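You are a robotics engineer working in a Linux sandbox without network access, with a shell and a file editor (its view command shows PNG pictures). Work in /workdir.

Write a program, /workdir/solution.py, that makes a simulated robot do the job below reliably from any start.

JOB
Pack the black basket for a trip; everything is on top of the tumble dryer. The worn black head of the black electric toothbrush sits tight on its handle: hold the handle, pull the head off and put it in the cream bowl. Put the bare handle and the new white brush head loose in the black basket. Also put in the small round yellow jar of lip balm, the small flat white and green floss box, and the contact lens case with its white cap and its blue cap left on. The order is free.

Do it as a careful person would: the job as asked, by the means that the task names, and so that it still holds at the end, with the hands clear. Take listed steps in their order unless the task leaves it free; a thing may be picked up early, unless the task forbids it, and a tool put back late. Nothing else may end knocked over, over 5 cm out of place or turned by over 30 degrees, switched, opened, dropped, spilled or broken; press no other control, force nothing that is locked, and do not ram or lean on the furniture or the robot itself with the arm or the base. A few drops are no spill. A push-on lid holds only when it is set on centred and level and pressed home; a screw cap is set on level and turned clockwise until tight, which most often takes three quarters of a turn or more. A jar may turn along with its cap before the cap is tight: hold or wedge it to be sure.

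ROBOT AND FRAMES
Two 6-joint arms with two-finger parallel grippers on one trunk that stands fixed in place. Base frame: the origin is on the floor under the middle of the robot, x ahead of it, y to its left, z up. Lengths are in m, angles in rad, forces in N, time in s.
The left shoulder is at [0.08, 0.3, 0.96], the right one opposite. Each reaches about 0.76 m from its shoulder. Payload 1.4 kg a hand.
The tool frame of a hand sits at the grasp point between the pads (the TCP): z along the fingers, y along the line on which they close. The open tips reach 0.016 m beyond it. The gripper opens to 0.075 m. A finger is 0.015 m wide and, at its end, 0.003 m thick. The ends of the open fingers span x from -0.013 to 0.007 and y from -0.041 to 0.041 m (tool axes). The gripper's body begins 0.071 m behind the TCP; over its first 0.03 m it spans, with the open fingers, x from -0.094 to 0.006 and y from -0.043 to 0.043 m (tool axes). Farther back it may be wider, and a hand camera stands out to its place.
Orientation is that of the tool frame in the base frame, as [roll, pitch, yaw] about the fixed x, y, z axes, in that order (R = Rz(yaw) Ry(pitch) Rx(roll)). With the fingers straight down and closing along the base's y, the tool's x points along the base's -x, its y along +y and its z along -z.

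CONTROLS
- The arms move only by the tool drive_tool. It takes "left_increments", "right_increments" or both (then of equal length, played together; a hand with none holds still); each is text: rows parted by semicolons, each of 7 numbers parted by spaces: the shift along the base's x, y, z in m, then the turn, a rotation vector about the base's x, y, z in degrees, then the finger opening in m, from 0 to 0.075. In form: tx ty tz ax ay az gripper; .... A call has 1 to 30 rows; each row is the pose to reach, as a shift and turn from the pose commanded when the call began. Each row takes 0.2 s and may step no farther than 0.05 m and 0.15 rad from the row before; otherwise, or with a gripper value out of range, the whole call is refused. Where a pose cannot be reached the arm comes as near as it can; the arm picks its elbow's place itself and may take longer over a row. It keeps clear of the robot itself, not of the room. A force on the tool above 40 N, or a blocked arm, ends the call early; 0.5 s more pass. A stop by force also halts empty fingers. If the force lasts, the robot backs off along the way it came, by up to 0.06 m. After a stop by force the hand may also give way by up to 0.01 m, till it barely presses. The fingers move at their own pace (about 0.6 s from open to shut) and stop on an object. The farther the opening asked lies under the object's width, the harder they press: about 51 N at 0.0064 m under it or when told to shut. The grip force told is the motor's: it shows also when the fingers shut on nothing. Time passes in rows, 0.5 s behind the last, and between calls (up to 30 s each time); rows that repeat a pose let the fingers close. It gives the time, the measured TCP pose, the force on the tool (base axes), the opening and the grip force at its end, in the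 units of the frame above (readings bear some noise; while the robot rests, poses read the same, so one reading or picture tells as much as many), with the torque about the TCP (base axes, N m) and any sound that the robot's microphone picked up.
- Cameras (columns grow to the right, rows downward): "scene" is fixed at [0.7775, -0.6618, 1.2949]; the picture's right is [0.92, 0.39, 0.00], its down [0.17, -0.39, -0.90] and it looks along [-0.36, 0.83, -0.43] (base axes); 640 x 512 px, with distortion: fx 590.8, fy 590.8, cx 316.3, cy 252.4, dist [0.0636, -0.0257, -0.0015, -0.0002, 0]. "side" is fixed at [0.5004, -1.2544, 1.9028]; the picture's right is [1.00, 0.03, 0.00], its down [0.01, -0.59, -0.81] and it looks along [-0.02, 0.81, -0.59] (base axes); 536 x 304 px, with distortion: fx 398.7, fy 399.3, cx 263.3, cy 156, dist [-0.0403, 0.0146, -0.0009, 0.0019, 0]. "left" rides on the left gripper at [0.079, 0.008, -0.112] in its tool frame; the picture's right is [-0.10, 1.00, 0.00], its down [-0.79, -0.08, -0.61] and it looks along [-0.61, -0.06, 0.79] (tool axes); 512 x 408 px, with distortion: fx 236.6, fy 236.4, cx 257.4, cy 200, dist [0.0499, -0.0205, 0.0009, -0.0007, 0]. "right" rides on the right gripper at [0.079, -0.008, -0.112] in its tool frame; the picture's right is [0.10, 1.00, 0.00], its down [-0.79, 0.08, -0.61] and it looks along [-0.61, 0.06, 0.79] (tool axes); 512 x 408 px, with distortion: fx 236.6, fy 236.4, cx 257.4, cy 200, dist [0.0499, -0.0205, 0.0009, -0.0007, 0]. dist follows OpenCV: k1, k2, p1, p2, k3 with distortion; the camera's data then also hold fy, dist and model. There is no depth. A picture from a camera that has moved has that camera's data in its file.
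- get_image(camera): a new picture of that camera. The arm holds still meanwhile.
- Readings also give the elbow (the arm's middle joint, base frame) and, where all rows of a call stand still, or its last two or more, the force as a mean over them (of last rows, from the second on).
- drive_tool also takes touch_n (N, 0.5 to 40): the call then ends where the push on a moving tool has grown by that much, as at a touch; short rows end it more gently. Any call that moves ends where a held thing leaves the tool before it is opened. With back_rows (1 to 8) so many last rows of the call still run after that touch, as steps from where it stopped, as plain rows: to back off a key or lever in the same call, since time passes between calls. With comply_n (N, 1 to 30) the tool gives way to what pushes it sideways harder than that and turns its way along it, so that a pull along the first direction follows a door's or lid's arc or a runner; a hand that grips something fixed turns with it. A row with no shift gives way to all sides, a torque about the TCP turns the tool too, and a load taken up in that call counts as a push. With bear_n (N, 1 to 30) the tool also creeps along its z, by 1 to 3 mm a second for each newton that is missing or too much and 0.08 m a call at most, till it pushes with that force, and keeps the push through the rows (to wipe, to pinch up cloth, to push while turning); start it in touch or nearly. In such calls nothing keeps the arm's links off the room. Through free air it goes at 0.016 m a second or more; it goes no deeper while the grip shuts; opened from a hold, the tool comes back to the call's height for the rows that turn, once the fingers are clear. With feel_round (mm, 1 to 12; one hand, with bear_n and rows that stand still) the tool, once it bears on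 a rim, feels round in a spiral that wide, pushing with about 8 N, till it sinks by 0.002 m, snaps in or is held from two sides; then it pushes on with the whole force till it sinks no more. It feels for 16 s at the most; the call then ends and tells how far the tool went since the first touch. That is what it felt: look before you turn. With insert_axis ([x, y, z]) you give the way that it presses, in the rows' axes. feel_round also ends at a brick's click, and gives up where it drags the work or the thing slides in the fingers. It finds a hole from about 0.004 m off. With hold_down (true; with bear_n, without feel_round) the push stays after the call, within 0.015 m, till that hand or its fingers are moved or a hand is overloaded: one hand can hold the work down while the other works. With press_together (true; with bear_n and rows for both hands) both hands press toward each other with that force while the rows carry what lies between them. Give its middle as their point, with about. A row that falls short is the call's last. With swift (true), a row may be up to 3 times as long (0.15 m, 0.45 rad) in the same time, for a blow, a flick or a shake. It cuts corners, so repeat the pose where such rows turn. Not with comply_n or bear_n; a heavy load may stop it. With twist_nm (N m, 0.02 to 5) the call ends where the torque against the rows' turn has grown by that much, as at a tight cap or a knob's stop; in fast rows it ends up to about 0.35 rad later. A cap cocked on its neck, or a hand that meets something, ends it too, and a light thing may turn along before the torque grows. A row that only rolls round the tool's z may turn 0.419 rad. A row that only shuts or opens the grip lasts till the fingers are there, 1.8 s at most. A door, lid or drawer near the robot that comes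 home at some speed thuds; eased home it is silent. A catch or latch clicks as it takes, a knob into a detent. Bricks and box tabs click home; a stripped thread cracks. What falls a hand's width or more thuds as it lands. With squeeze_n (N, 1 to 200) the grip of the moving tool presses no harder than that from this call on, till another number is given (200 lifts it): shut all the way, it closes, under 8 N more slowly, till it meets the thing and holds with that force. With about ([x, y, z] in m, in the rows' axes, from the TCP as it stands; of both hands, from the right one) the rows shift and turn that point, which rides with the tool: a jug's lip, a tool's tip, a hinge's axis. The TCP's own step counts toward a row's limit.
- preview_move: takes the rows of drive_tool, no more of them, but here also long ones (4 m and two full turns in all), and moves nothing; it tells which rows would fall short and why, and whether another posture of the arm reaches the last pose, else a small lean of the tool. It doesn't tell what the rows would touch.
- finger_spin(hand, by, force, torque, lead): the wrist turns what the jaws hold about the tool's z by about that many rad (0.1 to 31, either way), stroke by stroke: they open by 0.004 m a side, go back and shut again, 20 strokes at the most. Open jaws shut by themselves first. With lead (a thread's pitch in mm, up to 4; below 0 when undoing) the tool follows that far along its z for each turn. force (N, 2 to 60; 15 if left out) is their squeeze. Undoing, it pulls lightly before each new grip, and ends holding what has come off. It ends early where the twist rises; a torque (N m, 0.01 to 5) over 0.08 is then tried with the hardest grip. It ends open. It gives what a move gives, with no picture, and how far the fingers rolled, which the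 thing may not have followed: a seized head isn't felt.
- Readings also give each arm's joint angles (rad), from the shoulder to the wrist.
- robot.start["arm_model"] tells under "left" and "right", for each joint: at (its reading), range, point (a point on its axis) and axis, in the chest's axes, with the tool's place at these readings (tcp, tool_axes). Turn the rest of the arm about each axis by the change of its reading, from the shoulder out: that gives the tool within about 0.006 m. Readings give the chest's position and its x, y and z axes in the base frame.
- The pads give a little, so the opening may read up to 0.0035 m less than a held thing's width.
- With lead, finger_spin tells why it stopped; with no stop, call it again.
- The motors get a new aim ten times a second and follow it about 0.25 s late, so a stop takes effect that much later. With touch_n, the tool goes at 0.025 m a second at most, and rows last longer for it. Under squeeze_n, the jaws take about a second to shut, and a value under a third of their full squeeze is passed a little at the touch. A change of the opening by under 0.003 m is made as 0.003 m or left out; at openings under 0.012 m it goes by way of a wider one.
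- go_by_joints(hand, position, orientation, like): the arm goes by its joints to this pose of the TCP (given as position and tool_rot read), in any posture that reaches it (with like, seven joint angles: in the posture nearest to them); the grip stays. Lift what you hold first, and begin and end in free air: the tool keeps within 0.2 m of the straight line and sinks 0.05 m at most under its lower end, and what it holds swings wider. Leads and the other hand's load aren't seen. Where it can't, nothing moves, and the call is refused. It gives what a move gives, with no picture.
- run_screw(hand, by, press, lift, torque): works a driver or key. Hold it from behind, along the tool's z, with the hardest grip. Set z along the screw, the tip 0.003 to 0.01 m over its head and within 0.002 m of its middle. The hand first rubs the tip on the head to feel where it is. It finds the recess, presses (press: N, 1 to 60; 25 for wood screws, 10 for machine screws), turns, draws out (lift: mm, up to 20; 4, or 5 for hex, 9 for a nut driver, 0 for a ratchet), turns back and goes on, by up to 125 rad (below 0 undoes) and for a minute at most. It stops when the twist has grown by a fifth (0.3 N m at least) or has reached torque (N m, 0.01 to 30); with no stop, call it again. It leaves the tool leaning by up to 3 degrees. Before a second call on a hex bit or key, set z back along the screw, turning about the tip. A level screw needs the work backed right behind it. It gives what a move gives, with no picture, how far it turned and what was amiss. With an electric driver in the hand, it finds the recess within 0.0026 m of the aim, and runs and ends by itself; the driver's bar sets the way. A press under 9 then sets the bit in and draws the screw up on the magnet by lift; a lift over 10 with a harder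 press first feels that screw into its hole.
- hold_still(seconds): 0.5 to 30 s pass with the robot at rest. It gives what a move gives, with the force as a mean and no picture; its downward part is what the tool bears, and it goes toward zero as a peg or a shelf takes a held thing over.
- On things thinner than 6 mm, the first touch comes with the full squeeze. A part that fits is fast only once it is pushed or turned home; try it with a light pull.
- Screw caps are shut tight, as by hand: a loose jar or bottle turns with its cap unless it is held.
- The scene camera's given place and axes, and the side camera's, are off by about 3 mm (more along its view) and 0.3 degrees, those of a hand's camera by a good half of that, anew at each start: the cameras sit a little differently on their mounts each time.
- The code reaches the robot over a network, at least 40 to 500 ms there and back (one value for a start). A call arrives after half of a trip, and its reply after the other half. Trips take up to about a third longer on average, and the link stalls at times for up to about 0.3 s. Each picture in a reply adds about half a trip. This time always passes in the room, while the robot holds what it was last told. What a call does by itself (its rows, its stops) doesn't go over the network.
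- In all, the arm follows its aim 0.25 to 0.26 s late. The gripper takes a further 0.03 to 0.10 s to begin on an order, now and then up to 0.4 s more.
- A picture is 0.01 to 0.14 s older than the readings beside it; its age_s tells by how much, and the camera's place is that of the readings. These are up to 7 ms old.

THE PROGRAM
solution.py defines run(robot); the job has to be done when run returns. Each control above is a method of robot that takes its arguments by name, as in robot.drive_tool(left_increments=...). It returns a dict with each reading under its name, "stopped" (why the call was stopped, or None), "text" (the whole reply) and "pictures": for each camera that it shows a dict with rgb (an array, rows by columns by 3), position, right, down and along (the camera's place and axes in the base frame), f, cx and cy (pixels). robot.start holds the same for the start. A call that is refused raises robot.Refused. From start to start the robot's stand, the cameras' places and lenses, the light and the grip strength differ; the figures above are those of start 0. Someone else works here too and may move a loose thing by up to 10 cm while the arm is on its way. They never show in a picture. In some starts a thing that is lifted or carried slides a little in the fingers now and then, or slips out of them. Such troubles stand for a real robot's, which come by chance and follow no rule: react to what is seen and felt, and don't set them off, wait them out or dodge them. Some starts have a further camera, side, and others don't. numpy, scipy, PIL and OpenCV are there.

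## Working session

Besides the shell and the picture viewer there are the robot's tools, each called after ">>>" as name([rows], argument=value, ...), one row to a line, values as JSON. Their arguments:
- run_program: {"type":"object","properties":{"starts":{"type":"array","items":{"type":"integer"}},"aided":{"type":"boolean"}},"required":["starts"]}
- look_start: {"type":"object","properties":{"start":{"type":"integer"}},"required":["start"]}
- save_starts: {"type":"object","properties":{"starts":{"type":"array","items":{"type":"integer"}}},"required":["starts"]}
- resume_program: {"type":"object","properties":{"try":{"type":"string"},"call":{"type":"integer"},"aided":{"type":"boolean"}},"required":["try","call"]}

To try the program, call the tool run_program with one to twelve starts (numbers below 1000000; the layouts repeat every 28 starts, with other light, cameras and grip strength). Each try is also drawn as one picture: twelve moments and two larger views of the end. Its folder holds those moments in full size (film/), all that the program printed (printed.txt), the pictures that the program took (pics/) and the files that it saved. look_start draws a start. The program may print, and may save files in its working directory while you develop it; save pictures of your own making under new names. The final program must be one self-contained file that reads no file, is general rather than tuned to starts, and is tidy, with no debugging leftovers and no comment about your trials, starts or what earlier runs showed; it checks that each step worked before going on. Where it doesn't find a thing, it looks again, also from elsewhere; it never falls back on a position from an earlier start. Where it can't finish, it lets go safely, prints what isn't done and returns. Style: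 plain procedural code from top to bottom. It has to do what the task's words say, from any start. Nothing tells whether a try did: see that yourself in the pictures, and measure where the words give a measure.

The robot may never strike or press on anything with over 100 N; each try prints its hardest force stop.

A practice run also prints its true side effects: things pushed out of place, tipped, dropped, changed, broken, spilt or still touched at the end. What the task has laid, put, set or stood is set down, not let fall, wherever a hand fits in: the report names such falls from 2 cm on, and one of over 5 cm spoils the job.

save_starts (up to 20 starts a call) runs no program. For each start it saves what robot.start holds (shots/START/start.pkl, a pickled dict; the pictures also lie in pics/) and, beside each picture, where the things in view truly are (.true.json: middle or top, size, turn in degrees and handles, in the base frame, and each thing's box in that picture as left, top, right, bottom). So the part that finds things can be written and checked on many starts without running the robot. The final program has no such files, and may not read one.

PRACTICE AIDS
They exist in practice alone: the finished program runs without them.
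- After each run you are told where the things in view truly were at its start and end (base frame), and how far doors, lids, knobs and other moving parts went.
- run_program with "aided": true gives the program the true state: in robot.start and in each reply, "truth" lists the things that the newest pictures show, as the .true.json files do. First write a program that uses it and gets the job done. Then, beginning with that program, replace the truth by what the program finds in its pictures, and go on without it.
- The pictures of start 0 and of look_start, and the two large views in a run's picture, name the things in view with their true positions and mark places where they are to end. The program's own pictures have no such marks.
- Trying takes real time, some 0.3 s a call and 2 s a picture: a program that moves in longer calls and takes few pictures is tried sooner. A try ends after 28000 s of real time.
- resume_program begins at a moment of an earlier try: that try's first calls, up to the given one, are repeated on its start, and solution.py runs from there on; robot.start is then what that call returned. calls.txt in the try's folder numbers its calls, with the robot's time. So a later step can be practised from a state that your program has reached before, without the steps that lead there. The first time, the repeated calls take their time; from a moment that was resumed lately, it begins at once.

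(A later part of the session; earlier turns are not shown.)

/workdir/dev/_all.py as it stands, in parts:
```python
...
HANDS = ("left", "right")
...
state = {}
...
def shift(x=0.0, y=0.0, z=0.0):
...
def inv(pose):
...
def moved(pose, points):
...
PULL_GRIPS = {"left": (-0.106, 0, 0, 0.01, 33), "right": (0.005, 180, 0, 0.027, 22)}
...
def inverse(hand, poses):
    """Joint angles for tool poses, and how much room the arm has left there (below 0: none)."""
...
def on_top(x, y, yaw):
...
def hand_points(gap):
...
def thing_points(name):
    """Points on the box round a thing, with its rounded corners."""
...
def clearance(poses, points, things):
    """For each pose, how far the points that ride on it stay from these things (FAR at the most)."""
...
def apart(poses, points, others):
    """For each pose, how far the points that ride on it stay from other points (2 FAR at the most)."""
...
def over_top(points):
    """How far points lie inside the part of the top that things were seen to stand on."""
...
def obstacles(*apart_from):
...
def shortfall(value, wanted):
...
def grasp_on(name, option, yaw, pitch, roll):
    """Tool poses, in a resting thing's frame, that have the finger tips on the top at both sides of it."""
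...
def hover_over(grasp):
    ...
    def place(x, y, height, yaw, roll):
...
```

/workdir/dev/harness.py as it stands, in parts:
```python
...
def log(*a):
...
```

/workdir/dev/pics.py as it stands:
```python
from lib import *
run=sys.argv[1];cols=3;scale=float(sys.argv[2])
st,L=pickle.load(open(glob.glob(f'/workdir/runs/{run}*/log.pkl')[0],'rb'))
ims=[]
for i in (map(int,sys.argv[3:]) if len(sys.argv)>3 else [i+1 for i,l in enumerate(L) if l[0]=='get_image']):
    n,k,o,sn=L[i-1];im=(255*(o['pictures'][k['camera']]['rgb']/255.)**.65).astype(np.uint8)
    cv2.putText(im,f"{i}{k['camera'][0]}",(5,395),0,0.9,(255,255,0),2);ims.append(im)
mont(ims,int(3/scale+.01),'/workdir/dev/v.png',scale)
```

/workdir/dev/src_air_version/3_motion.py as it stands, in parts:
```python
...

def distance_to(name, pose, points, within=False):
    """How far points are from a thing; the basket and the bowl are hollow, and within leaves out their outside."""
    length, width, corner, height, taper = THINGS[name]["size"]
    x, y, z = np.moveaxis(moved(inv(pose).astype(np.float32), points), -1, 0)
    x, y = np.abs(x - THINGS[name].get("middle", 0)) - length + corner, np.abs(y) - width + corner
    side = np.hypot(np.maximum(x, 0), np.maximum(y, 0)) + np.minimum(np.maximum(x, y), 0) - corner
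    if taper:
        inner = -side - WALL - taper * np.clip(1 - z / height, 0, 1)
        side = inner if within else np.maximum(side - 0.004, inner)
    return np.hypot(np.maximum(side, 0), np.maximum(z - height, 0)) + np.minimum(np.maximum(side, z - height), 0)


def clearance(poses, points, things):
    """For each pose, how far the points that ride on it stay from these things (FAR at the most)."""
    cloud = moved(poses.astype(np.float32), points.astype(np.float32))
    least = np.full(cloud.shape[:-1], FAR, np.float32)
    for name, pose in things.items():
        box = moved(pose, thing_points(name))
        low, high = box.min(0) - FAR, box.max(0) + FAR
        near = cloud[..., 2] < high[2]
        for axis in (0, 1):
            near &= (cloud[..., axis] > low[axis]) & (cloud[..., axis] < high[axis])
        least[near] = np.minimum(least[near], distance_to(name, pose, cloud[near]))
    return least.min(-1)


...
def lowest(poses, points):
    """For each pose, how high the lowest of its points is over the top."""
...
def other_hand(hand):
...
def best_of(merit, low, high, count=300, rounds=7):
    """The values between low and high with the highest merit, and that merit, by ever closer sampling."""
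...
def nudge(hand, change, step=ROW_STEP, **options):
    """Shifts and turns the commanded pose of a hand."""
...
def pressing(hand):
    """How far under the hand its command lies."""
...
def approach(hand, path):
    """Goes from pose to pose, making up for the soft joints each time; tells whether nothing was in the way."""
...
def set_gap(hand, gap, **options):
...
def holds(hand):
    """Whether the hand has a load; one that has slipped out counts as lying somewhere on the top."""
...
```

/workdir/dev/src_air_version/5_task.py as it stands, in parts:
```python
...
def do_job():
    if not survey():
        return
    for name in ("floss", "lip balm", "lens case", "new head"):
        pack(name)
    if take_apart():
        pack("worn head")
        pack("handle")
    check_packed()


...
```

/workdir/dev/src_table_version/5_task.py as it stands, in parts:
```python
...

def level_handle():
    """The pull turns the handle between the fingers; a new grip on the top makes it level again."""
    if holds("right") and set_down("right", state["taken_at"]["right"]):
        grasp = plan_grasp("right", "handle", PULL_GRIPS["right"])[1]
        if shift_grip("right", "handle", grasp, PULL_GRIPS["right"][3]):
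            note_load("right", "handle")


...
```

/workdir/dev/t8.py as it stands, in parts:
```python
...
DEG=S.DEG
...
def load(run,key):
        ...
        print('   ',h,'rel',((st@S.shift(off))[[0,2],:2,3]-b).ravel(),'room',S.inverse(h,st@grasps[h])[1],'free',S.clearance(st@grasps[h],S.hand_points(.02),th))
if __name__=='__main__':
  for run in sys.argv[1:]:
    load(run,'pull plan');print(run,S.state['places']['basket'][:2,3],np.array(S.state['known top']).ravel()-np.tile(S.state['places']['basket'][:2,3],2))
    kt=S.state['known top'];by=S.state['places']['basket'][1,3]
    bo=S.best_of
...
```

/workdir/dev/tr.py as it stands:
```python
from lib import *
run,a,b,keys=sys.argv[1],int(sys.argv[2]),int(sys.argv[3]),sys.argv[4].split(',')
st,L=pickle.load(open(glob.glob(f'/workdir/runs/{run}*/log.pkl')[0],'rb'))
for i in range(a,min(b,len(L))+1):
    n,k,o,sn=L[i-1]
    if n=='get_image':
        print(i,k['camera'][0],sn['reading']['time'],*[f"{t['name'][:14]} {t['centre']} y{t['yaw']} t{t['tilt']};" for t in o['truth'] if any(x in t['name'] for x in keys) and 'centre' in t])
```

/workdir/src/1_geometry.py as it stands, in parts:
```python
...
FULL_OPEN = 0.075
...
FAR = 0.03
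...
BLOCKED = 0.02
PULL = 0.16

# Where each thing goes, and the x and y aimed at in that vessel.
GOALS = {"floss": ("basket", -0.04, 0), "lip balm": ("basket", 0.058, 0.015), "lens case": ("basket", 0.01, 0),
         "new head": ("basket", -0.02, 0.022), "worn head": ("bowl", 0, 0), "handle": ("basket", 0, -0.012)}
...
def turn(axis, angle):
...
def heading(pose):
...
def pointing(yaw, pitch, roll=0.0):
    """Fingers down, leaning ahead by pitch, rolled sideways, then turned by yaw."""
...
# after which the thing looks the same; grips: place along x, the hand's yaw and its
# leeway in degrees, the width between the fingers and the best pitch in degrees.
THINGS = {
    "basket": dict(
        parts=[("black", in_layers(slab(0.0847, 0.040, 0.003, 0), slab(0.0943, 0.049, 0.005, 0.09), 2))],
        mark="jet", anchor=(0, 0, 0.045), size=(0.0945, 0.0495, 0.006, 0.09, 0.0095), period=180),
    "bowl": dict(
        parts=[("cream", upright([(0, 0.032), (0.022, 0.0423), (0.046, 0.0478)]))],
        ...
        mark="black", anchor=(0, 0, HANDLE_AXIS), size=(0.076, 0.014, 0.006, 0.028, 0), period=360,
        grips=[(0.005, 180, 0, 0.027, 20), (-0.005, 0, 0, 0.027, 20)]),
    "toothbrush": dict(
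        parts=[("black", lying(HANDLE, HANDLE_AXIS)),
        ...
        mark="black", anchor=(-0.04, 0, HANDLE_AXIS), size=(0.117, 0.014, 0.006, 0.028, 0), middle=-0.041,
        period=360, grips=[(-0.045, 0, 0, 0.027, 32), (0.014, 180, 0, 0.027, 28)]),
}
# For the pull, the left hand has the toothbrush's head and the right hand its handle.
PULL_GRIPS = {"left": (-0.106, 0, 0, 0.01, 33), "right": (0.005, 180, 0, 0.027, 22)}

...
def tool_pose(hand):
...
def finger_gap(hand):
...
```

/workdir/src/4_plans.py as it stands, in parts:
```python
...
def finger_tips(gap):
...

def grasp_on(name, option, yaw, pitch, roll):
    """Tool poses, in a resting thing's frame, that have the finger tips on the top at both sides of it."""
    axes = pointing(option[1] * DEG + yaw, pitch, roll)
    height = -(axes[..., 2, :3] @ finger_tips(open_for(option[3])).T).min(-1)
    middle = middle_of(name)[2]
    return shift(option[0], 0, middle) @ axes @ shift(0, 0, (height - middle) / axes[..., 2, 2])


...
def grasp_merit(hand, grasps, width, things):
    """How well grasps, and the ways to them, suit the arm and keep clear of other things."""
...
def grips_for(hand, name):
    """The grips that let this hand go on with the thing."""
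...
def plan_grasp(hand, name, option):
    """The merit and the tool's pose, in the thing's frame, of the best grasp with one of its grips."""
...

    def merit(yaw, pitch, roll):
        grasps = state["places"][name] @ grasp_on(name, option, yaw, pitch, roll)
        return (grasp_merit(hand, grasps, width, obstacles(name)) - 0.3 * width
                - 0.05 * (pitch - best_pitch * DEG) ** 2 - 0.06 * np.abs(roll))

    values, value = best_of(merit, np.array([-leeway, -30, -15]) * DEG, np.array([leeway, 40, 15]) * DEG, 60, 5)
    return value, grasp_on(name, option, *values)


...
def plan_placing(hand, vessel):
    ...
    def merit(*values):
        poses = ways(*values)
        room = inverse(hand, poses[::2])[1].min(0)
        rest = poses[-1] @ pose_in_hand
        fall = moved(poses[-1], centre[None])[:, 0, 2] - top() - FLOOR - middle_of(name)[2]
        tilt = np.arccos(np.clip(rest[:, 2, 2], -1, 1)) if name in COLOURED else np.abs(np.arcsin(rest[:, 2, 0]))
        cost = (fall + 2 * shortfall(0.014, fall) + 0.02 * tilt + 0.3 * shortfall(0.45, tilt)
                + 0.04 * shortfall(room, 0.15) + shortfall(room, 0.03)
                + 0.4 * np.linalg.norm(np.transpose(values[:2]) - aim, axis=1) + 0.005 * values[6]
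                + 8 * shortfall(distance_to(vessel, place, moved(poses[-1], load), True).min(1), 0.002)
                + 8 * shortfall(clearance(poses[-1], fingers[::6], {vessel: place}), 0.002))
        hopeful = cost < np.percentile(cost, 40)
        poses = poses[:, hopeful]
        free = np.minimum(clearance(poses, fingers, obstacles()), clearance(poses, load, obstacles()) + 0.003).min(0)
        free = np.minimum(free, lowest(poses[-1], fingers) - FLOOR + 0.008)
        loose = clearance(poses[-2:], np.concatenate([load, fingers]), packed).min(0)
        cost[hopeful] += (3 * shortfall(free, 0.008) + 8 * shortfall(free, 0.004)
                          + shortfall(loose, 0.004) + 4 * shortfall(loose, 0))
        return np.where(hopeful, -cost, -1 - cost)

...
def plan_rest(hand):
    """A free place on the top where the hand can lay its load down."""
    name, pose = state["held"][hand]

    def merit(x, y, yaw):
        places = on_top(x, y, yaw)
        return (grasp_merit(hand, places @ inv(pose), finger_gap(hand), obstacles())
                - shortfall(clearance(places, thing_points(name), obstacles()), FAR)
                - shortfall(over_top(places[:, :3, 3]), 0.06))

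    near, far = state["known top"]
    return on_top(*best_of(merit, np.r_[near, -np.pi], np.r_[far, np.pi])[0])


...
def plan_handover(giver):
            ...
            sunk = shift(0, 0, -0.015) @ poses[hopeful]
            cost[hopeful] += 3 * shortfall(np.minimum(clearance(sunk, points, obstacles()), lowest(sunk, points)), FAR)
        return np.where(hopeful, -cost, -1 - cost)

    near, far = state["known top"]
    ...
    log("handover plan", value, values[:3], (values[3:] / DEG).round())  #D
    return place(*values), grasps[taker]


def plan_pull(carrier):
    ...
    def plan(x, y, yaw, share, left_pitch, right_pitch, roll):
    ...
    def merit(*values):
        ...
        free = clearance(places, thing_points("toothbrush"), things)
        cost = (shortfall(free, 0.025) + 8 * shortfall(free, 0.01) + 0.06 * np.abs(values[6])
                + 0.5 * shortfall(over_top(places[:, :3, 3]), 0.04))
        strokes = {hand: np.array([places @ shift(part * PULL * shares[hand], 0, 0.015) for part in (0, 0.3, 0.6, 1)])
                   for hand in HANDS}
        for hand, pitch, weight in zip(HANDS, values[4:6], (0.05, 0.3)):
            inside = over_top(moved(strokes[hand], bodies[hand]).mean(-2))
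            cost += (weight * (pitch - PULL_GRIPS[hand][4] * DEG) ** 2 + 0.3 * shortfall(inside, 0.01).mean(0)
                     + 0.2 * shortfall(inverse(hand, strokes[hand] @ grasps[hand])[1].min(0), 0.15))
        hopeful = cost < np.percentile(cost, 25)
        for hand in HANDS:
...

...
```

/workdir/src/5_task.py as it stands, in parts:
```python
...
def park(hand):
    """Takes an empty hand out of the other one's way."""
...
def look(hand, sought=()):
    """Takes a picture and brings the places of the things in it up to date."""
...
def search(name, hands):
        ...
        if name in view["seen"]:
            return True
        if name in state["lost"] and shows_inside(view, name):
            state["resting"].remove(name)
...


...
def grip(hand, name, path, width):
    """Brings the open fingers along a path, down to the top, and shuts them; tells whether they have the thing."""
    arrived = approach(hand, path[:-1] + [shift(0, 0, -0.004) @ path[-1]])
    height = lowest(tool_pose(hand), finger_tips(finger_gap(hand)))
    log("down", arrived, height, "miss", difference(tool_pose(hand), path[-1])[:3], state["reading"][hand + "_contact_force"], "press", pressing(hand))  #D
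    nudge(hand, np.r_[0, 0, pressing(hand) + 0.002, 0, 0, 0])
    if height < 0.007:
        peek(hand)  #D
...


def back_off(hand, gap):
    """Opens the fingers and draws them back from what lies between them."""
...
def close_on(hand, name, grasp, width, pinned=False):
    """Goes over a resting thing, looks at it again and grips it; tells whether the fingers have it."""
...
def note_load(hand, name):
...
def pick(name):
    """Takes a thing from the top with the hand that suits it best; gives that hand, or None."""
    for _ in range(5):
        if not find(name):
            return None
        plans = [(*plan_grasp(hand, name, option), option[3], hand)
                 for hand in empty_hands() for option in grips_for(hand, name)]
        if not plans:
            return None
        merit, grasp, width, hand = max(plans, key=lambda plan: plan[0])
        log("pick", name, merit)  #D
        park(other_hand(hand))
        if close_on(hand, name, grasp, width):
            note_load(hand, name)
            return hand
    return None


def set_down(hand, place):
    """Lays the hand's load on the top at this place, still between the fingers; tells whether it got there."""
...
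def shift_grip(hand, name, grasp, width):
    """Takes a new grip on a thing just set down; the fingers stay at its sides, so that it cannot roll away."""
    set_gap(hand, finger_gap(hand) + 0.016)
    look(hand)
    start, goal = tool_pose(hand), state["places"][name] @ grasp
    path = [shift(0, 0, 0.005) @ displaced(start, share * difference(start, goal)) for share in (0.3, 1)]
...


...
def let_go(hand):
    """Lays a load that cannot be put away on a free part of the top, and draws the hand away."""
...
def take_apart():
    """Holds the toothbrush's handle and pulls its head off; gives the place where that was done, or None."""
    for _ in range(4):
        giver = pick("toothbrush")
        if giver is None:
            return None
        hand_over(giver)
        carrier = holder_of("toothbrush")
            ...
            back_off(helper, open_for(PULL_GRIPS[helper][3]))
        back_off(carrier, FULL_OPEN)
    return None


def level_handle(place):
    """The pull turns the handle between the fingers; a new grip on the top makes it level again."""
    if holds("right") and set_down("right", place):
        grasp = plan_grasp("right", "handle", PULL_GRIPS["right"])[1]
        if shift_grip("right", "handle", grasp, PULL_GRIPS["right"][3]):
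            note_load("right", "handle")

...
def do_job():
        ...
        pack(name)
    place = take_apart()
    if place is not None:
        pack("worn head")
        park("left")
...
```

```bash
cd /workdir/dev; cat > t9.py <<'E'
from t8 import *
for run in ('014_start19','014_start20','014_start21'):
    load(run,'pull plan');b=S.state['places']['basket'][:2,3];th=S.obstacles()
    g=S.inv(S.state['held']['right'][1]);print(run,'carrier grasp pitch %.0f'%(np.arctan2(-g[2,0],-g[2,2])/DEG),g[:3,3])
    for x,y,yaw in ((-.13,.14,-102),(-.13,.10,-102),(-.13,.07,-98),(-.13,.05,-94),(-.13,.14,-90),(-.11,.14,-110)):
        P=S.on_top(b[0]+x,b[1]+y,yaw*DEG)[None]
        o=[]
        for h,ps in (('left',(20,33)),('right',(22,33))):
            for p in ps:
                G=P@S.grasp_on('toothbrush',S.PULL_GRIPS[h],0.,p*DEG,0.)
                a,r=S.inverse(h,np.array([G[0],S.hover_over(G[0])]))
                o.append(f"{h[0]}{p} {r.round(2)} {S.clearance(G,S.hand_points(.05),th)[0]:.3f}")
        G=P@g;print(x,y,yaw,*o,'carrier',S.inverse('right',np.array([G[0],S.hover_over(G[0]),S.shift(0,0,.025)@G[0]]))[1].round(2),'brush %.3f'%S.clearance(P,S.thing_points('toothbrush'),th)[0])
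m=S.state['arms']['left'];print(np.array(m['range']),m['at'])
E
python t9.py
```

```text
014_start19 carrier grasp pitch 28 [0.015 0.    0.012]
-0.13 0.14 -102 l20 [0.11 0.05] 0.030 l33 [-0.05 -0.14] 0.030 r22 [-0.29 -0.27] 0.030 r33 [0.15 0.27] 0.017 carrier [ 0.03  0.1  -0.04] brush 0.030
-0.13 0.1 -102 l20 [0.25 0.19] 0.030 l33 [ 0.08 -0.01] 0.030 r22 [0.03 0.04] -0.003 r33 [0.46 0.56] -0.005 carrier [0.34 0.4  0.27] brush 0.030
-0.13 0.07 -98 l20 [0.42 0.35] 0.030 l33 [0.27 0.16] 0.030 r22 [0.24 0.23] -0.005 r33 [0.66 0.73] -0.005 carrier [0.54 0.58 0.47] brush 0.022
-0.13 0.05 -94 l20 [0.57 0.41] 0.030 l33 [0.42 0.3 ] 0.030 r22 [0.37 0.35] -0.006 r33 [0.77 0.82] -0.006 carrier [0.66 0.67 0.58] brush 0.019
-0.13 0.14 -90 l20 [0.31 0.25] 0.030 l33 [0.14 0.04] 0.030 r22 [-0.33 -0.33] 0.009 r33 [0.07 0.15] 0.009 carrier [-0.04  0.   -0.11] brush 0.026
-0.11 0.14 -110 l20 [-0.01 -0.06] 0.030 l33 [-0.16 -0.23] 0.030 r22 [-0.37 -0.34] 0.025 r33 [0.09 0.21] 0.011 carrier [-0.04  0.05 -0.11] brush 0.030
014_start20 carrier grasp pitch 28 [0.014 0.    0.013]
-0.13 0.14 -102 l20 [0.28 0.22] 0.030 l33 [0.12 0.02] 0.030 r22 [0.06 0.06] 0.030 r33 [0.49 0.58] 0.017 carrier [0.37 0.42 0.29] brush 0.030
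-0.13 0.1 -102 l20 [0.41 0.27] 0.030 l33 [0.26 0.16] 0.030 r22 [0.36 0.35] -0.004 r33 [0.78 0.85] -0.005 carrier [0.66 0.69 0.58] brush 0.030
-0.13 0.07 -98 l20 [0.56 0.33] 0.030 l33 [0.45 0.3 ] 0.030 r22 [0.56 0.52] -0.005 r33 [0.96 0.88] -0.005 carrier [0.84 0.76 0.76] brush 0.022
-0.13 0.05 -94 l20 [0.61 0.39] 0.030 l33 [0.61 0.4 ] 0.030 r22 [0.67 0.56] -0.006 r33 [0.99 0.85] -0.006 carrier [0.89 0.74 0.8 ] brush 0.019
-0.13 0.14 -90 l20 [0.49 0.32] 0.030 l33 [0.34 0.23] 0.030 r22 [ 0.01 -0.01] 0.009 r33 [0.39 0.45] 0.009 carrier [0.28 0.31 0.21] brush 0.027
-0.11 0.14 -110 l20 [0.14 0.09] 0.030 l33 [-0.01 -0.09] 0.030 r22 [-0.02 -0.01] 0.025 r33 [0.42 0.53] 0.012 carrier [0.29 0.36 0.22] brush 0.030
014_start21 carrier grasp pitch 28 [0.014 0.    0.013]
-0.13 0.14 -102 l20 [0.39 0.28] 0.030 l33 [0.26 0.17] 0.030 r22 [0.02 0.01] 0.030 r33 [0.43 0.5 ] 0.020 carrier [0.31 0.35 0.23] brush 0.030
-0.13 0.1 -102 l20 [0.5  0.32] 0.030 l33 [0.38 0.26] 0.030 r22 [0.29 0.26] -0.000 r33 [0.68 0.72] -0.004 carrier [0.57 0.59 0.49] brush 0.029
-0.13 0.07 -98 l20 [0.59 0.38] 0.030 l33 [0.55 0.38] 0.030 r22 [0.46 0.39] -0.006 r33 [0.82 0.7 ] -0.007 carrier [0.72 0.59 0.63] brush 0.020
-0.13 0.05 -94 l20 [0.64 0.44] 0.030 l33 [0.7  0.49] 0.030 r22 [0.54 0.39] -0.007 r33 [0.8  0.66] -0.006 carrier [0.71 0.56 0.62] brush 0.017
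-0.13 0.14 -90 l20 [0.61 0.41] 0.030 l33 [0.5  0.39] 0.030 r22 [-0.04 -0.07] 0.008 r33 [0.31 0.34] 0.008 carrier [0.21 0.21 0.13] brush 0.028
-0.11 0.14 -110 l20 [0.24 0.14] 0.030 l33 [ 0.11 -0.02] 0.030 r22 [-0.07 -0.07] 0.023 r33 [0.36 0.45] 0.015 carrier [0.23 0.29 0.16] brush 0.030
[[-2.583  3.019]
 [-1.536  2.059]
 [ 0.     0.   ]
 [ 0.035  3.054]
 [-1.536  1.536]
 [ 0.035  3.107]
 [-2.059  2.059]] [0.00716, 0.46391, 0.0, 1.62822, 1.04458, 1.58266, -0.00559]
```

```bash
cd /workdir; cp -r src dev/src_v4; python - <<'E'
p='src/4_plans.py';s=open(p).read()
s=s.replace('''        for hand, pitch, weight in zip(HANDS, values[4:6], (0.05, 0.3)):
            inside = over_top(moved(strokes[hand], bodies[hand]).mean(-2))
            cost += (weight * (pitch - PULL_GRIPS[hand][4] * DEG) ** 2 + 0.3 * shortfall(inside, 0.01).mean(0)
''','''        for hand, pitch, weight, care in zip(HANDS, values[4:6], (0.05, 0.3), (1.5, 0.3)):
            inside = over_top(moved(strokes[hand], bodies[hand]).mean(-2))
            cost += (weight * (pitch - PULL_GRIPS[hand][4] * DEG) ** 2 + care * shortfall(inside, 0.01).mean(0)
''')
open(p,'w').write(s)
E
cd dev; python t8.py 014_start21 014_start19 014_start20
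```

```text
014_start21 [ 0.538 -0.01 ] [-0.139 -0.236  0.267  0.273]
pull plan -0.041 [0.399 0.131] [-100.   38.   25.   -7.] 0.015
    left rel [-0.119  0.255 -0.119  0.257] room [0.244 0.24  0.238 0.236] free [0.03 0.03 0.03 0.03]
    right rel [-0.139  0.141 -0.159  0.024] room [0.258 0.75  0.805 0.839] free [0.03  0.029 0.03  0.03 ]
    3.3s
pull plan -0.093 [ 0.433 -0.211] [-70.  40.  20.   0.] 0.709
    left rel [-0.144 -0.092 -0.174 -0.012] room [0.853 1.171 1.059 0.945] free [0.018 0.03  0.03  0.03 ]
    right rel [-0.105 -0.201 -0.093 -0.234] room [0.262 0.21  0.179 0.149] free [0.03 0.03 0.03 0.03]
    3.0s
014_start19 [0.477 0.075] [-0.13  -0.22   0.25   0.285]
pull plan -0.107 [0.347 0.207] [-100.   24.   30.  -10.] 0.0
    left rel [-0.109  0.246 -0.109  0.246] room [0.117 0.117 0.117 0.117] free [0.03 0.03 0.03 0.03]
    right rel [-0.13   0.132 -0.152  0.014] room [0.216 0.904 1.085 1.09 ] free [0.03  0.027 0.03  0.03 ]
    3.1s
pull plan -0.088 [ 0.381 -0.101] [-64.  39.  20.   0.] 0.155
    left rel [-0.147 -0.072 -0.156 -0.055] room [0.888 0.839 0.815 0.791] free [0.021 0.022 0.023 0.024]
    right rel [-0.096 -0.176 -0.051 -0.267] room [0.467 0.3   0.208 0.12 ] free [0.03 0.03 0.03 0.03]
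    3.2s
014_start20 [0.486 0.025] [-0.132 -0.221  0.266  0.292]
pull plan -0.059 [0.355 0.177] [-99.  29.  33.  -9.] 0.0
    left rel [-0.114  0.267 -0.114  0.267] room [0.184 0.184 0.184 0.184] free [0.03 0.03 0.03 0.03]
    right rel [-0.132  0.152 -0.15   0.033] room [0.511 1.098 1.116 0.961] free [0.03  0.024 0.03  0.03 ]
    3.1s
pull plan -0.103 [ 0.355 -0.104] [-78.  40.  24.   5.] 0.097
    left rel [-0.156 -0.015 -0.158 -0.004] room [0.94  0.915 0.902 0.89 ] free [0.022 0.024 0.024 0.025]
    right rel [-0.132 -0.128 -0.109 -0.234] room [0.517 0.431 0.365 0.253] free [0.03 0.03 0.03 0.03]
    3.3s
```

```bash
cd /workdir; ls shots/1 shots/1/pics; python - <<'E'
from PIL import Image
import glob
a=[Image.open(f).convert('RGB') for f in sorted(glob.glob('/workdir/shots/1/pics/*scene.png')+glob.glob('/workdir/shots/4/pics/*scene.png'))]
w=sum(i.width for i in a);m=Image.new('RGB',(w,max(i.height for i in a)));x=0
for i in a: m.paste(i,(x,0));x+=i.width
m.save('/workdir/dev/v.png')
E
```

```text
shots/1:
pics
start.pkl

shots/1/pics:
000_left.json
000_left.png
000_left.true.json
000_right.json
000_right.png
000_right.true.json
000_scene.json
000_scene.png
000_scene.true.json
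000_side.json
000_side.png
000_side.true.json
```

View /workdir/dev/v.png

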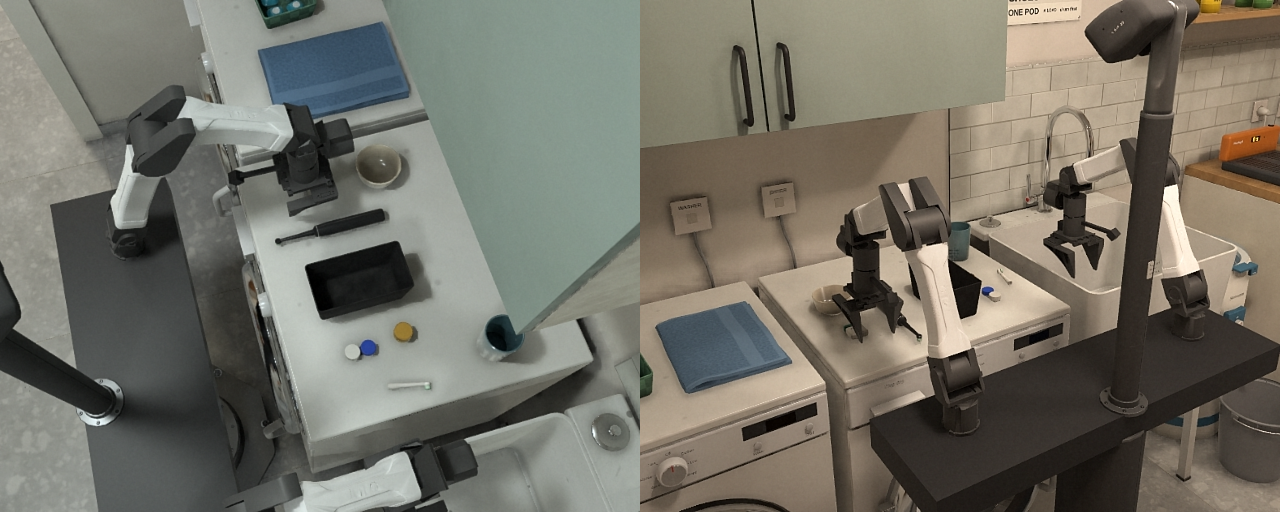

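```bash
cd /workdir/dev; python pics.py 015_start23 0.8 150 155 160 165 199 204; python tr.py 015_start23 146 168 "new b"; python calls.py 015_start23 151 157 | cut -c1-220
```

```text
146 r 220.8 new brush head [0.522, -0.177, 0.856] y-26.0 t90;
148 r 224.2 new brush head [0.605, -0.192, 0.856] y-26.0 t90;
150 r 226.9 new brush head [0.605, -0.192, 0.856] y-26.0 t90;
155 r 231.9 new brush head [0.605, -0.192, 0.856] y-26.0 t90;
160 r 239.0 new brush head [0.605, -0.192, 0.856] y-14.0 t90;
165 r 243.9 new brush head [0.605, -0.192, 0.856] y-14.0 t90;
168 r 252.9 new brush head [0.441, 0.024, 0.951] y123.0 t90;
151 r t228.9 3 ask [  7.5 -10.7 -26.9] went [  8.4 -12.1 -25.6] lag [-0.9 -2.3 -6.5 -0.5  0.6 -0.1] F [3.7, 1.8, 1.8] g 0.0351 0.1 q3 0.934  
152 r t230.0 2 ask [  7.   -2.5 -17. ] went [  6.2  -2.  -15.6] lag [-0.2 -2.8 -7.9 -0.2  0.8 -0.1] F [4.3, 2.5, 1.2] g 0.0351 0.1 q3 0.935  
153 r t231.0 2 ask [  6.1  -3.1 -15.8] went [  4.7  -3.8 -11.9] lag [  1.2  -2.2 -11.8  -0.1   0.6   0.1] F [-13.0, -3.5, 0.4] g 0.0351 0.1 q3 0.929  
154 r t231.9 1 ask [ 0.   0.  13.8] went [ 3.3  0.3 10.3] lag [-2.1 -2.5 -8.3 -0.1  1.1 -0. ] F [1.1, 0.6, 0.3] g 0.0351 0.1 q3 0.88  
155 get_image
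156 r t234.6 2 ask [0. 0. 0.] went [3.2 0.  4.2] lag [0. 0. 0. 0. 0. 0.] F [-0.8, 0.0, 1.1] g 0.0 2.9 q3 0.874 {'squeeze_n': 20} in row 1 (right hand):
157 r t235.8 2 ask [0. 0. 0.] went [0.4 0.6 0.6] lag [-0.4 -0.6 -0.6  0.   0.2 -0.1] F [-0.4, 0.4, 0.2] g 0.0351 0.1 q3 0.873  
```

View /workdir/dev/v.png

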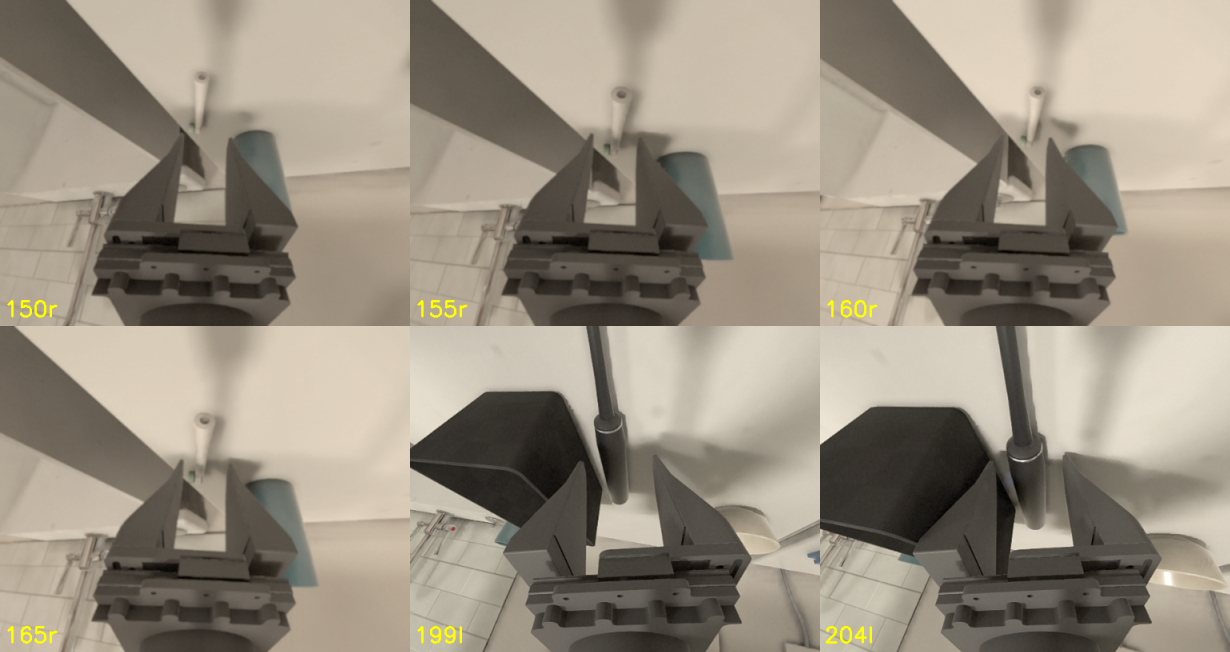

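```bash
cd /workdir/dev; cat > t10.py <<'E'
from lib import *
rows=[]
for d in sorted(glob.glob('/workdir/runs/01[1245]*')):
    st,L=pickle.load(open(d+'/log.pkl','rb'))
    lines=open(d+'/log.txt').read().splitlines()
    for j,l in enumerate(lines):
        if '] down True' in l:
            i=int(l.split()[0][1:])
            if L[i+1][0]!='get_image': continue
            h=L[i+1][1]['camera']
            z=lambda k:L[k][2][h+'_position'][2]
            cz=lambda k:L[k+1][3]['commanded'][h][2,3]
            rows.append([z(i-2)-cz(i-2),z(i-1)-cz(i-1),float(l.split()[4]),z(i)-z(i-1),z(i+2)-z(i),L[i][2][h+'_position'][0],h=='left',L[i+2][2][h+'_finger_gap']])
R=np.array(rows)*1000;np.set_printoptions(suppress=True,precision=1,linewidth=150)
print(len(R),'lag before, lag after, height, rise relieve, rise closing')
print(np.percentile(R[:,:5],[0,5,25,50,75,95,100],axis=0))
print(R[np.argsort(-R[:,3])[:12]])
E
python t10.py
```

```text
149 lag before, lag after, height, rise relieve, rise closing
[[-7.8 -3.8 -3.9 -1.7 -3.8]
 [-4.4  0.  -2.3  0.  -1.9]
 [ 0.7  5.4 -0.9  0.7  0. ]
 [ 4.2  8.   0.1  2.4  0.2]
 [ 5.9 10.   1.3  4.   1. ]
 [ 8.2 13.1  4.5  6.7  2.3]
 [ 9.8 15.9  6.3 10.3  5.5]]
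[[   7.9   11.8    0.    10.3    4.2  604.8    0.     0. ]
 [   4.1   10.9    2.9    8.9   -1.7  404.3    0.    27. ]
 [   4.9   10.6    1.7    8.5   -2.   404.5    0.    27. ]
 [   5.    10.4    1.2    8.3   -3.4  606.4    0.     8.6]
 [   9.8   10.3   -3.8    8.1   -3.2  536.4    0.    35.4]
 [   6.7   15.9    5.2    7.3   -0.7  389.9 1000.    27. ]
 [   8.6   11.5   -1.2    6.8    0.   573.2    0.     9.2]
 [   8.3   13.4    1.1    6.7   -2.6  562.4    0.     8.9]
 [   7.6    7.7   -3.9    6.7   -3.2  539.5    0.    35.2]
 [   7.6   10.4   -1.2    6.6    0.   509.6    0.     9.4]
 [   3.2   11.     3.7    6.4   -1.   502.8 1000.    26.9]
 [   5.5    9.7   -0.     6.2   -0.1  538.2    0.    35.4]]
```

```bash
cd /workdir; python - <<'E'
def sub(p,*pairs):
    s=open(p).read()
    for a,b in pairs:
        assert s.count(a)==1,(p,a,s.count(a))
        s=s.replace(a,b)
    open(p,'w').write(s)
sub('src/1_geometry.py',
('''# leeway in degrees, the width between the fingers and the best pitch in degrees.
''','''# leeway in degrees, the width between the fingers and the best pitch in degrees; ends: grips
# by which a long thing can be drawn away from a wall; signs: patches that have to show a mark
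# on a least share of their points; least: the least share of each colour's outline on edges.
'''),
('''        grips=[(0.005, 180, 0, 0.027, 20), (-0.005, 0, 0, 0.027, 20)]),
''','''        grips=[(0.005, 180, 0, 0.027, 20), (-0.005, 0, 0, 0.027, 20)],
        ends=[(along, way, 0, 0.026, 20) for along in (-0.06, 0.062) for way in (0, 180)]),
'''),
('''        period=360, grips=[(-0.045, 0, 0, 0.027, 32), (0.014, 180, 0, 0.027, 28)]),
''','''        period=360, grips=[(-0.045, 0, 0, 0.027, 32), (0.014, 180, 0, 0.027, 32)],
        ends=[(along, way, 0, width, 20) for along, width in ((-0.135, 0.007), (-0.11, 0.01), (0.062, 0.025))
              for way in (0, 180)]),
'''),
('"right": (0.005, 180, 0, 0.027, 22)}','"right": (0.005, 180, 0, 0.027, 28)}'),
('PULL = 0.16\n','PULL = 0.16\nCRAMPED = -0.09\nHOPELESS = -0.3\n'))
sub('src/3_motion.py',
('''def distance_to(name, pose, points, within=False):
    """How far points are from a thing; the basket and the bowl are hollow, and within leaves out their outside."""
''','''def distance_to(name, pose, points, kind="solid"):
    """How far points are from a thing: as a "solid", from a "hollow" vessel's walls or from their "inside" alone."""
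'''),
('''        side = inner if within else np.maximum(side - 0.004, inner)
''','''        side = dict(solid=side - 0.004, hollow=np.maximum(side - 0.004, inner), inside=inner)[kind]
'''),
('def clearance(poses, points, things):','def clearance(poses, points, things, kind="solid"):'),
('distance_to(name, pose, cloud[near]))','distance_to(name, pose, cloud[near], kind))'))
sub('src/4_plans.py',
('''def grasp_on(name, option, yaw, pitch, roll):
''','''def grasp_on(name, option, yaw, pitch, roll, aside=0.0):
'''),
('''    axes = pointing(option[1] * DEG + yaw, pitch, roll)
''','''    axes = turn("z", option[1] * DEG + yaw) @ shift(0, aside) @ pointing(0.0, pitch, roll)
'''),
('''    def merit(yaw, pitch, roll):
        grasps = state["places"][name] @ grasp_on(name, option, yaw, pitch, roll)
        return (grasp_merit(hand, grasps, width, obstacles(name)) - 0.3 * width
                - 0.05 * (pitch - best_pitch * DEG) ** 2 - 0.06 * np.abs(roll))

    values, value = best_of(merit, np.array([-leeway, -30, -15]) * DEG, np.array([leeway, 40, 15]) * DEG, 60, 5)
    return value, grasp_on(name, option, *values)
''','''    def merit(yaw, pitch, roll, aside):
        grasps = state["places"][name] @ grasp_on(name, option, yaw, pitch, roll, aside)
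        return (grasp_merit(hand, grasps, width, obstacles(name)) - 0.3 * width
                - 0.05 * (pitch - best_pitch * DEG) ** 2 - 0.06 * np.abs(roll) - 2 * np.abs(aside))

    values, value = best_of(merit, [-leeway * DEG, -30 * DEG, -15 * DEG, -0.008],
                            [leeway * DEG, 40 * DEG, 15 * DEG, 0.008], 90, 7)
    return value, grasp_on(name, option, *values)


def best_grasp(name, options):
    """Of pairs of a hand and a grip, the best one's merit, grasp, width and hand."""
    plans = [(*plan_grasp(hand, name, option), option[3], hand) for hand, option in options]
    return max(plans, key=lambda plan: plan[0], default=(-np.inf, None, None, None))
'''),
('moved(poses[-1], load), True).min(1), 0.002)','moved(poses[-1], load), "inside").min(1), 0.002)'),
('fingers[::6], {vessel: place}), 0.002))','fingers[::6], {vessel: place}, "hollow"), 0.002))'),
('''        free = np.minimum(clearance(poses, fingers, obstacles()), clearance(poses, load, obstacles()) + 0.003).min(0)
''','''        free = np.minimum(clearance(poses, fingers, obstacles(), "hollow"),
                          clearance(poses, load, obstacles(), "hollow") + 0.003).min(0)
'''),
('''    """A free place on the top where the hand can lay its load down."""
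    name, pose = state["held"][hand]

    def merit(x, y, yaw):
        places = on_top(x, y, yaw)
        return (grasp_merit(hand, places @ inv(pose), finger_gap(hand), obstacles())
                - shortfall(clearance(places, thing_points(name), obstacles()), FAR)
                - shortfall(over_top(places[:, :3, 3]), 0.06))

    near, far = state["known top"]
    return on_top(*best_of(merit, np.r_[near, -np.pi], np.r_[far, np.pi])[0])
''','''    """A free place on the top, with room to roll, where the hand can lay its load down."""
    name, pose = state["held"][hand]
    now = tool_pose(hand) @ pose

    def merit(x, y, spin):
        places = on_top(x, y, heading(now) + spin)
        lane = np.array([places @ shift(0, aside) for aside in (-0.07, -0.035, 0, 0.035, 0.07)])
        cramp = shortfall(clearance(lane, thing_points(name), obstacles()), FAR)
        return (grasp_merit(hand, places @ inv(pose), finger_gap(hand), obstacles()) - 2 * cramp[2] - cramp.mean(0)
                - shortfall(over_top(moved(lane, thing_points(name))), 0.015).max(-1).mean(0)
                - 0.04 * np.hypot(x - now[0, 3], y - now[1, 3]) - 0.002 * np.abs(spin))

    near, far = state["known top"]
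    x, y, spin = best_of(merit, np.r_[near, -np.pi], np.r_[far, np.pi])[0]
    return on_top(x, y, heading(now) + spin)
'''),
('''        for hand, pitch, weight, care in zip(HANDS, values[4:6], (0.05, 0.3), (1.5, 0.3)):
            inside = over_top(moved(strokes[hand], bodies[hand]).mean(-2))
            cost += (weight * (pitch - PULL_GRIPS[hand][4] * DEG) ** 2 + care * shortfall(inside, 0.01).mean(0)
''','''        for hand, pitch, care in zip(HANDS, values[4:6], (1.5, 0.5)):
            inside = over_top(moved(strokes[hand], bodies[hand])).min(-1)
            cost += (0.05 * (pitch - PULL_GRIPS[hand][4] * DEG) ** 2 + care * shortfall(inside, 0).mean(0)
'''),
('''        cost = (shortfall(free, 0.025) + 8 * shortfall(free, 0.01) + 0.06 * np.abs(values[6])
                + 0.5 * shortfall(over_top(places[:, :3, 3]), 0.04))
''','''        cost = shortfall(free, 0.025) + 8 * shortfall(free, 0.01) + 0.06 * np.abs(values[6])
'''))
sub('src/5_task.py',
('''    arrived = approach(hand, path[:-1] + [shift(0, 0, -0.004) @ path[-1]])
    height = lowest(tool_pose(hand), finger_tips(finger_gap(hand)))
    log("down", arrived, height,''','''    clear = approach(hand, path[:-1])
    slack = max(pressing(hand), 0) if clear else 0
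    if clear:
        approach(hand, [shift(0, 0, -0.004) @ path[-1]])
    height = lowest(tool_pose(hand), finger_tips(finger_gap(hand)))
    log("down", clear, height,'''),
('''    nudge(hand, np.r_[0, 0, pressing(hand) + 0.002, 0, 0, 0])
''','''    nudge(hand, np.r_[0, 0, max(pressing(hand) - slack, 0) + 0.001, 0, 0, 0])
'''),
('''        plans = [(*plan_grasp(hand, name, option), option[3], hand)
                 for hand in empty_hands() for option in grips_for(hand, name)]
        if not plans:
            return None
        merit, grasp, width, hand = max(plans, key=lambda plan: plan[0])
        log("pick", name, merit)  #D
        park(other_hand(hand))
        if close_on(hand, name, grasp, width):
            note_load(hand, name)
            return hand
    return None
''','''        plan = best_grasp(name, [(hand, option) for hand in empty_hands() for option in grips_for(hand, name)])
        ends = THINGS[name].get("ends", []) if plan[0] < CRAMPED else []
        by_end = best_grasp(name, [(hand, option) for hand in empty_hands() for option in ends])
        draw_clear = by_end[0] > plan[0] + 0.03
        merit, grasp, width, hand = by_end if draw_clear else plan
        log("pick", name, plan[0], by_end[0])  #D
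        if merit < HOPELESS:
            return None
        park(other_hand(hand))
        if close_on(hand, name, grasp, width):
            note_load(hand, name)
            if not draw_clear:
                return hand
            let_go(hand)
    return None
'''),
('''    """Takes a thing from the top with the hand that suits it best; gives that hand, or None."""
    for _ in range(5):
''','''    """Takes a thing from the top with the hand that suits it best; gives that hand, or None.

    A long thing that has rolled against something is first drawn clear by one end.
    """
    for _ in range(6):
'''),
('''    set_gap(hand, finger_gap(hand) + 0.016)
    look(hand)
''','''    set_gap(hand, finger_gap(hand) + 0.016)
'''),
('''    """Holds the toothbrush's handle and pulls its head off; gives the place where that was done, or None."""
''','''    """Holds the toothbrush's handle and pulls its head off; tells whether the head came off."""
'''),
('''        if giver is None:
            return None
''','''        if giver is None:
            return False
'''),
('''                return place
''','''                return True
'''),
('''        back_off(carrier, FULL_OPEN)
    return None
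''','''        back_off(carrier, FULL_OPEN)
    return False
'''),
('def level_handle(place):','def level_handle():'),
('''    if holds("right") and set_down("right", place):
        grasp = plan_grasp("right", "handle", PULL_GRIPS["right"])[1]
        if shift_grip("right", "handle", grasp, PULL_GRIPS["right"][3]):
''','''    if holds("right") and set_down("right", plan_rest("right")):
        option = THINGS["handle"]["grips"][0]
        if shift_grip("right", "handle", plan_grasp("right", "handle", option)[1], option[3]):
'''),
('''    place = take_apart()
    if place is not None:
''','''    if take_apart():
'''),
('level_handle(place)','level_handle()'))
E
cd dev; sed -i "s/^    kt=S.state/    S.state['held']['right']=('toothbrush',S.inv(S.shift(.014,0,.013)@S.pointing(np.pi,32*DEG)))\n    kt=S.state/" t8.py; python t8.py 014_start21 014_start19 014_start20
```

```text
014_start21 [ 0.538 -0.01 ] [-0.139 -0.236  0.267  0.273]
pull plan -0.058 [0.399 0.112] [-110.   23.   38.  -10.] 0.0
    left rel [-0.098  0.231 -0.098  0.231] room [0.266 0.266 0.266 0.266] free [0.03 0.03 0.03 0.03]
    right rel [-0.139  0.122 -0.18   0.01 ] room [0.949 1.076 0.914 0.769] free [0.03 0.03 0.03 0.03]
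    3.5s
pull plan -0.09 [ 0.399 -0.137] [-81.  38.  34.   1.] 0.569
    left rel [-0.157 -0.013 -0.167  0.055] room [1.037 0.998 0.977 0.948] free [0.02 0.03 0.03 0.03]
    right rel [-0.139 -0.127 -0.131 -0.178] room [0.482 0.415 0.38  0.344] free [0.03 0.03 0.03 0.03]
    3.4s
014_start19 [0.477 0.075] [-0.13  -0.22   0.25   0.285]
pull plan -0.142 [0.347 0.208] [-102.   18.   33.   -5.] 0.0
    left rel [-0.105  0.246 -0.105  0.246] room [0.158 0.158 0.158 0.158] free [0.03 0.03 0.03 0.03]
    right rel [-0.13   0.133 -0.155  0.015] room [0.23  0.917 1.104 1.084] free [0.024 0.023 0.03  0.03 ]
    3.5s
pull plan -0.117 [ 0.347 -0.043] [-77.  36.  30.  -6.] 0.62
    left rel [-0.157 -0.006 -0.174  0.067] room [0.79  0.67  0.623 0.586] free [0.022 0.03  0.03  0.03 ]
    right rel [-0.13  -0.119 -0.12  -0.163] room [0.872 0.791 0.744 0.695] free [0.03 0.03 0.03 0.03]
    3.4s
014_start20 [0.486 0.025] [-0.132 -0.221  0.266  0.292]
pull plan -0.067 [0.355 0.164] [-104.   26.   30.  -10.] 0.0
    left rel [-0.103  0.252 -0.103  0.252] room [0.17 0.17 0.17 0.17] free [0.03 0.03 0.03 0.03]
    right rel [-0.132  0.139 -0.161  0.023] room [0.486 1.048 1.102 0.936] free [0.03 0.03 0.03 0.03]
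    3.5s
pull plan -0.113 [ 0.356 -0.084] [-76.  37.  30.   1.] 0.589
    left rel [-0.158  0.004 -0.175  0.073] room [0.93  0.789 0.73  0.678] free [0.023 0.03  0.03  0.03 ]
    right rel [-0.131 -0.108 -0.119 -0.156] room [0.651 0.593 0.539 0.484] free [0.028 0.03  0.03  0.03 ]
    3.5s
```

```bash
cd /workdir/dev; python - <<'E'
s=open('t8.py').read()
s=s.replace("if __name__","""    sp=S.apart((S.inv(grasps['left'])@grasps['right'])[None],S.hand_points(0.04),S.hand_points(0.03))
    print('    spacing',sp,'gm',*[S.grasp_merit(h,(place@grasps[h])[None],S.PULL_GRIPS[h][3]+.015,th) for h in S.HANDS],'carrier',S.grasp_merit('right',(place@S.inv(S.state['held']['right'][1]))[None],.027,th))
if __name__""")
open('t8.py','w').write(s)
E
python t8.py 014_start19 014_start20 | grep -v " rel"
```

```text
014_start19 [0.477 0.075] [-0.13  -0.22   0.25   0.285]
pull plan -0.142 [0.347 0.208] [-102.   18.   33.   -5.] 0.0
    spacing [0.013] gm [-0.005] [-0.013] carrier [-0.031]
    3.9s
pull plan -0.117 [ 0.347 -0.043] [-77.  36.  30.  -6.] 0.62
    spacing [0.037] gm [-0.016] [-0.] carrier [-0.]
    3.6s
014_start20 [0.486 0.025] [-0.132 -0.221  0.266  0.292]
pull plan -0.067 [0.355 0.164] [-104.   26.   30.  -10.] 0.0
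    spacing [0.019] gm [-0.006] [-0.] carrier [-0.013]
    3.6s
pull plan -0.113 [ 0.356 -0.084] [-76.  37.  30.   1.] 0.589
    spacing [0.037] gm [-0.015] [-0.005] carrier [-0.]
    3.6s
```

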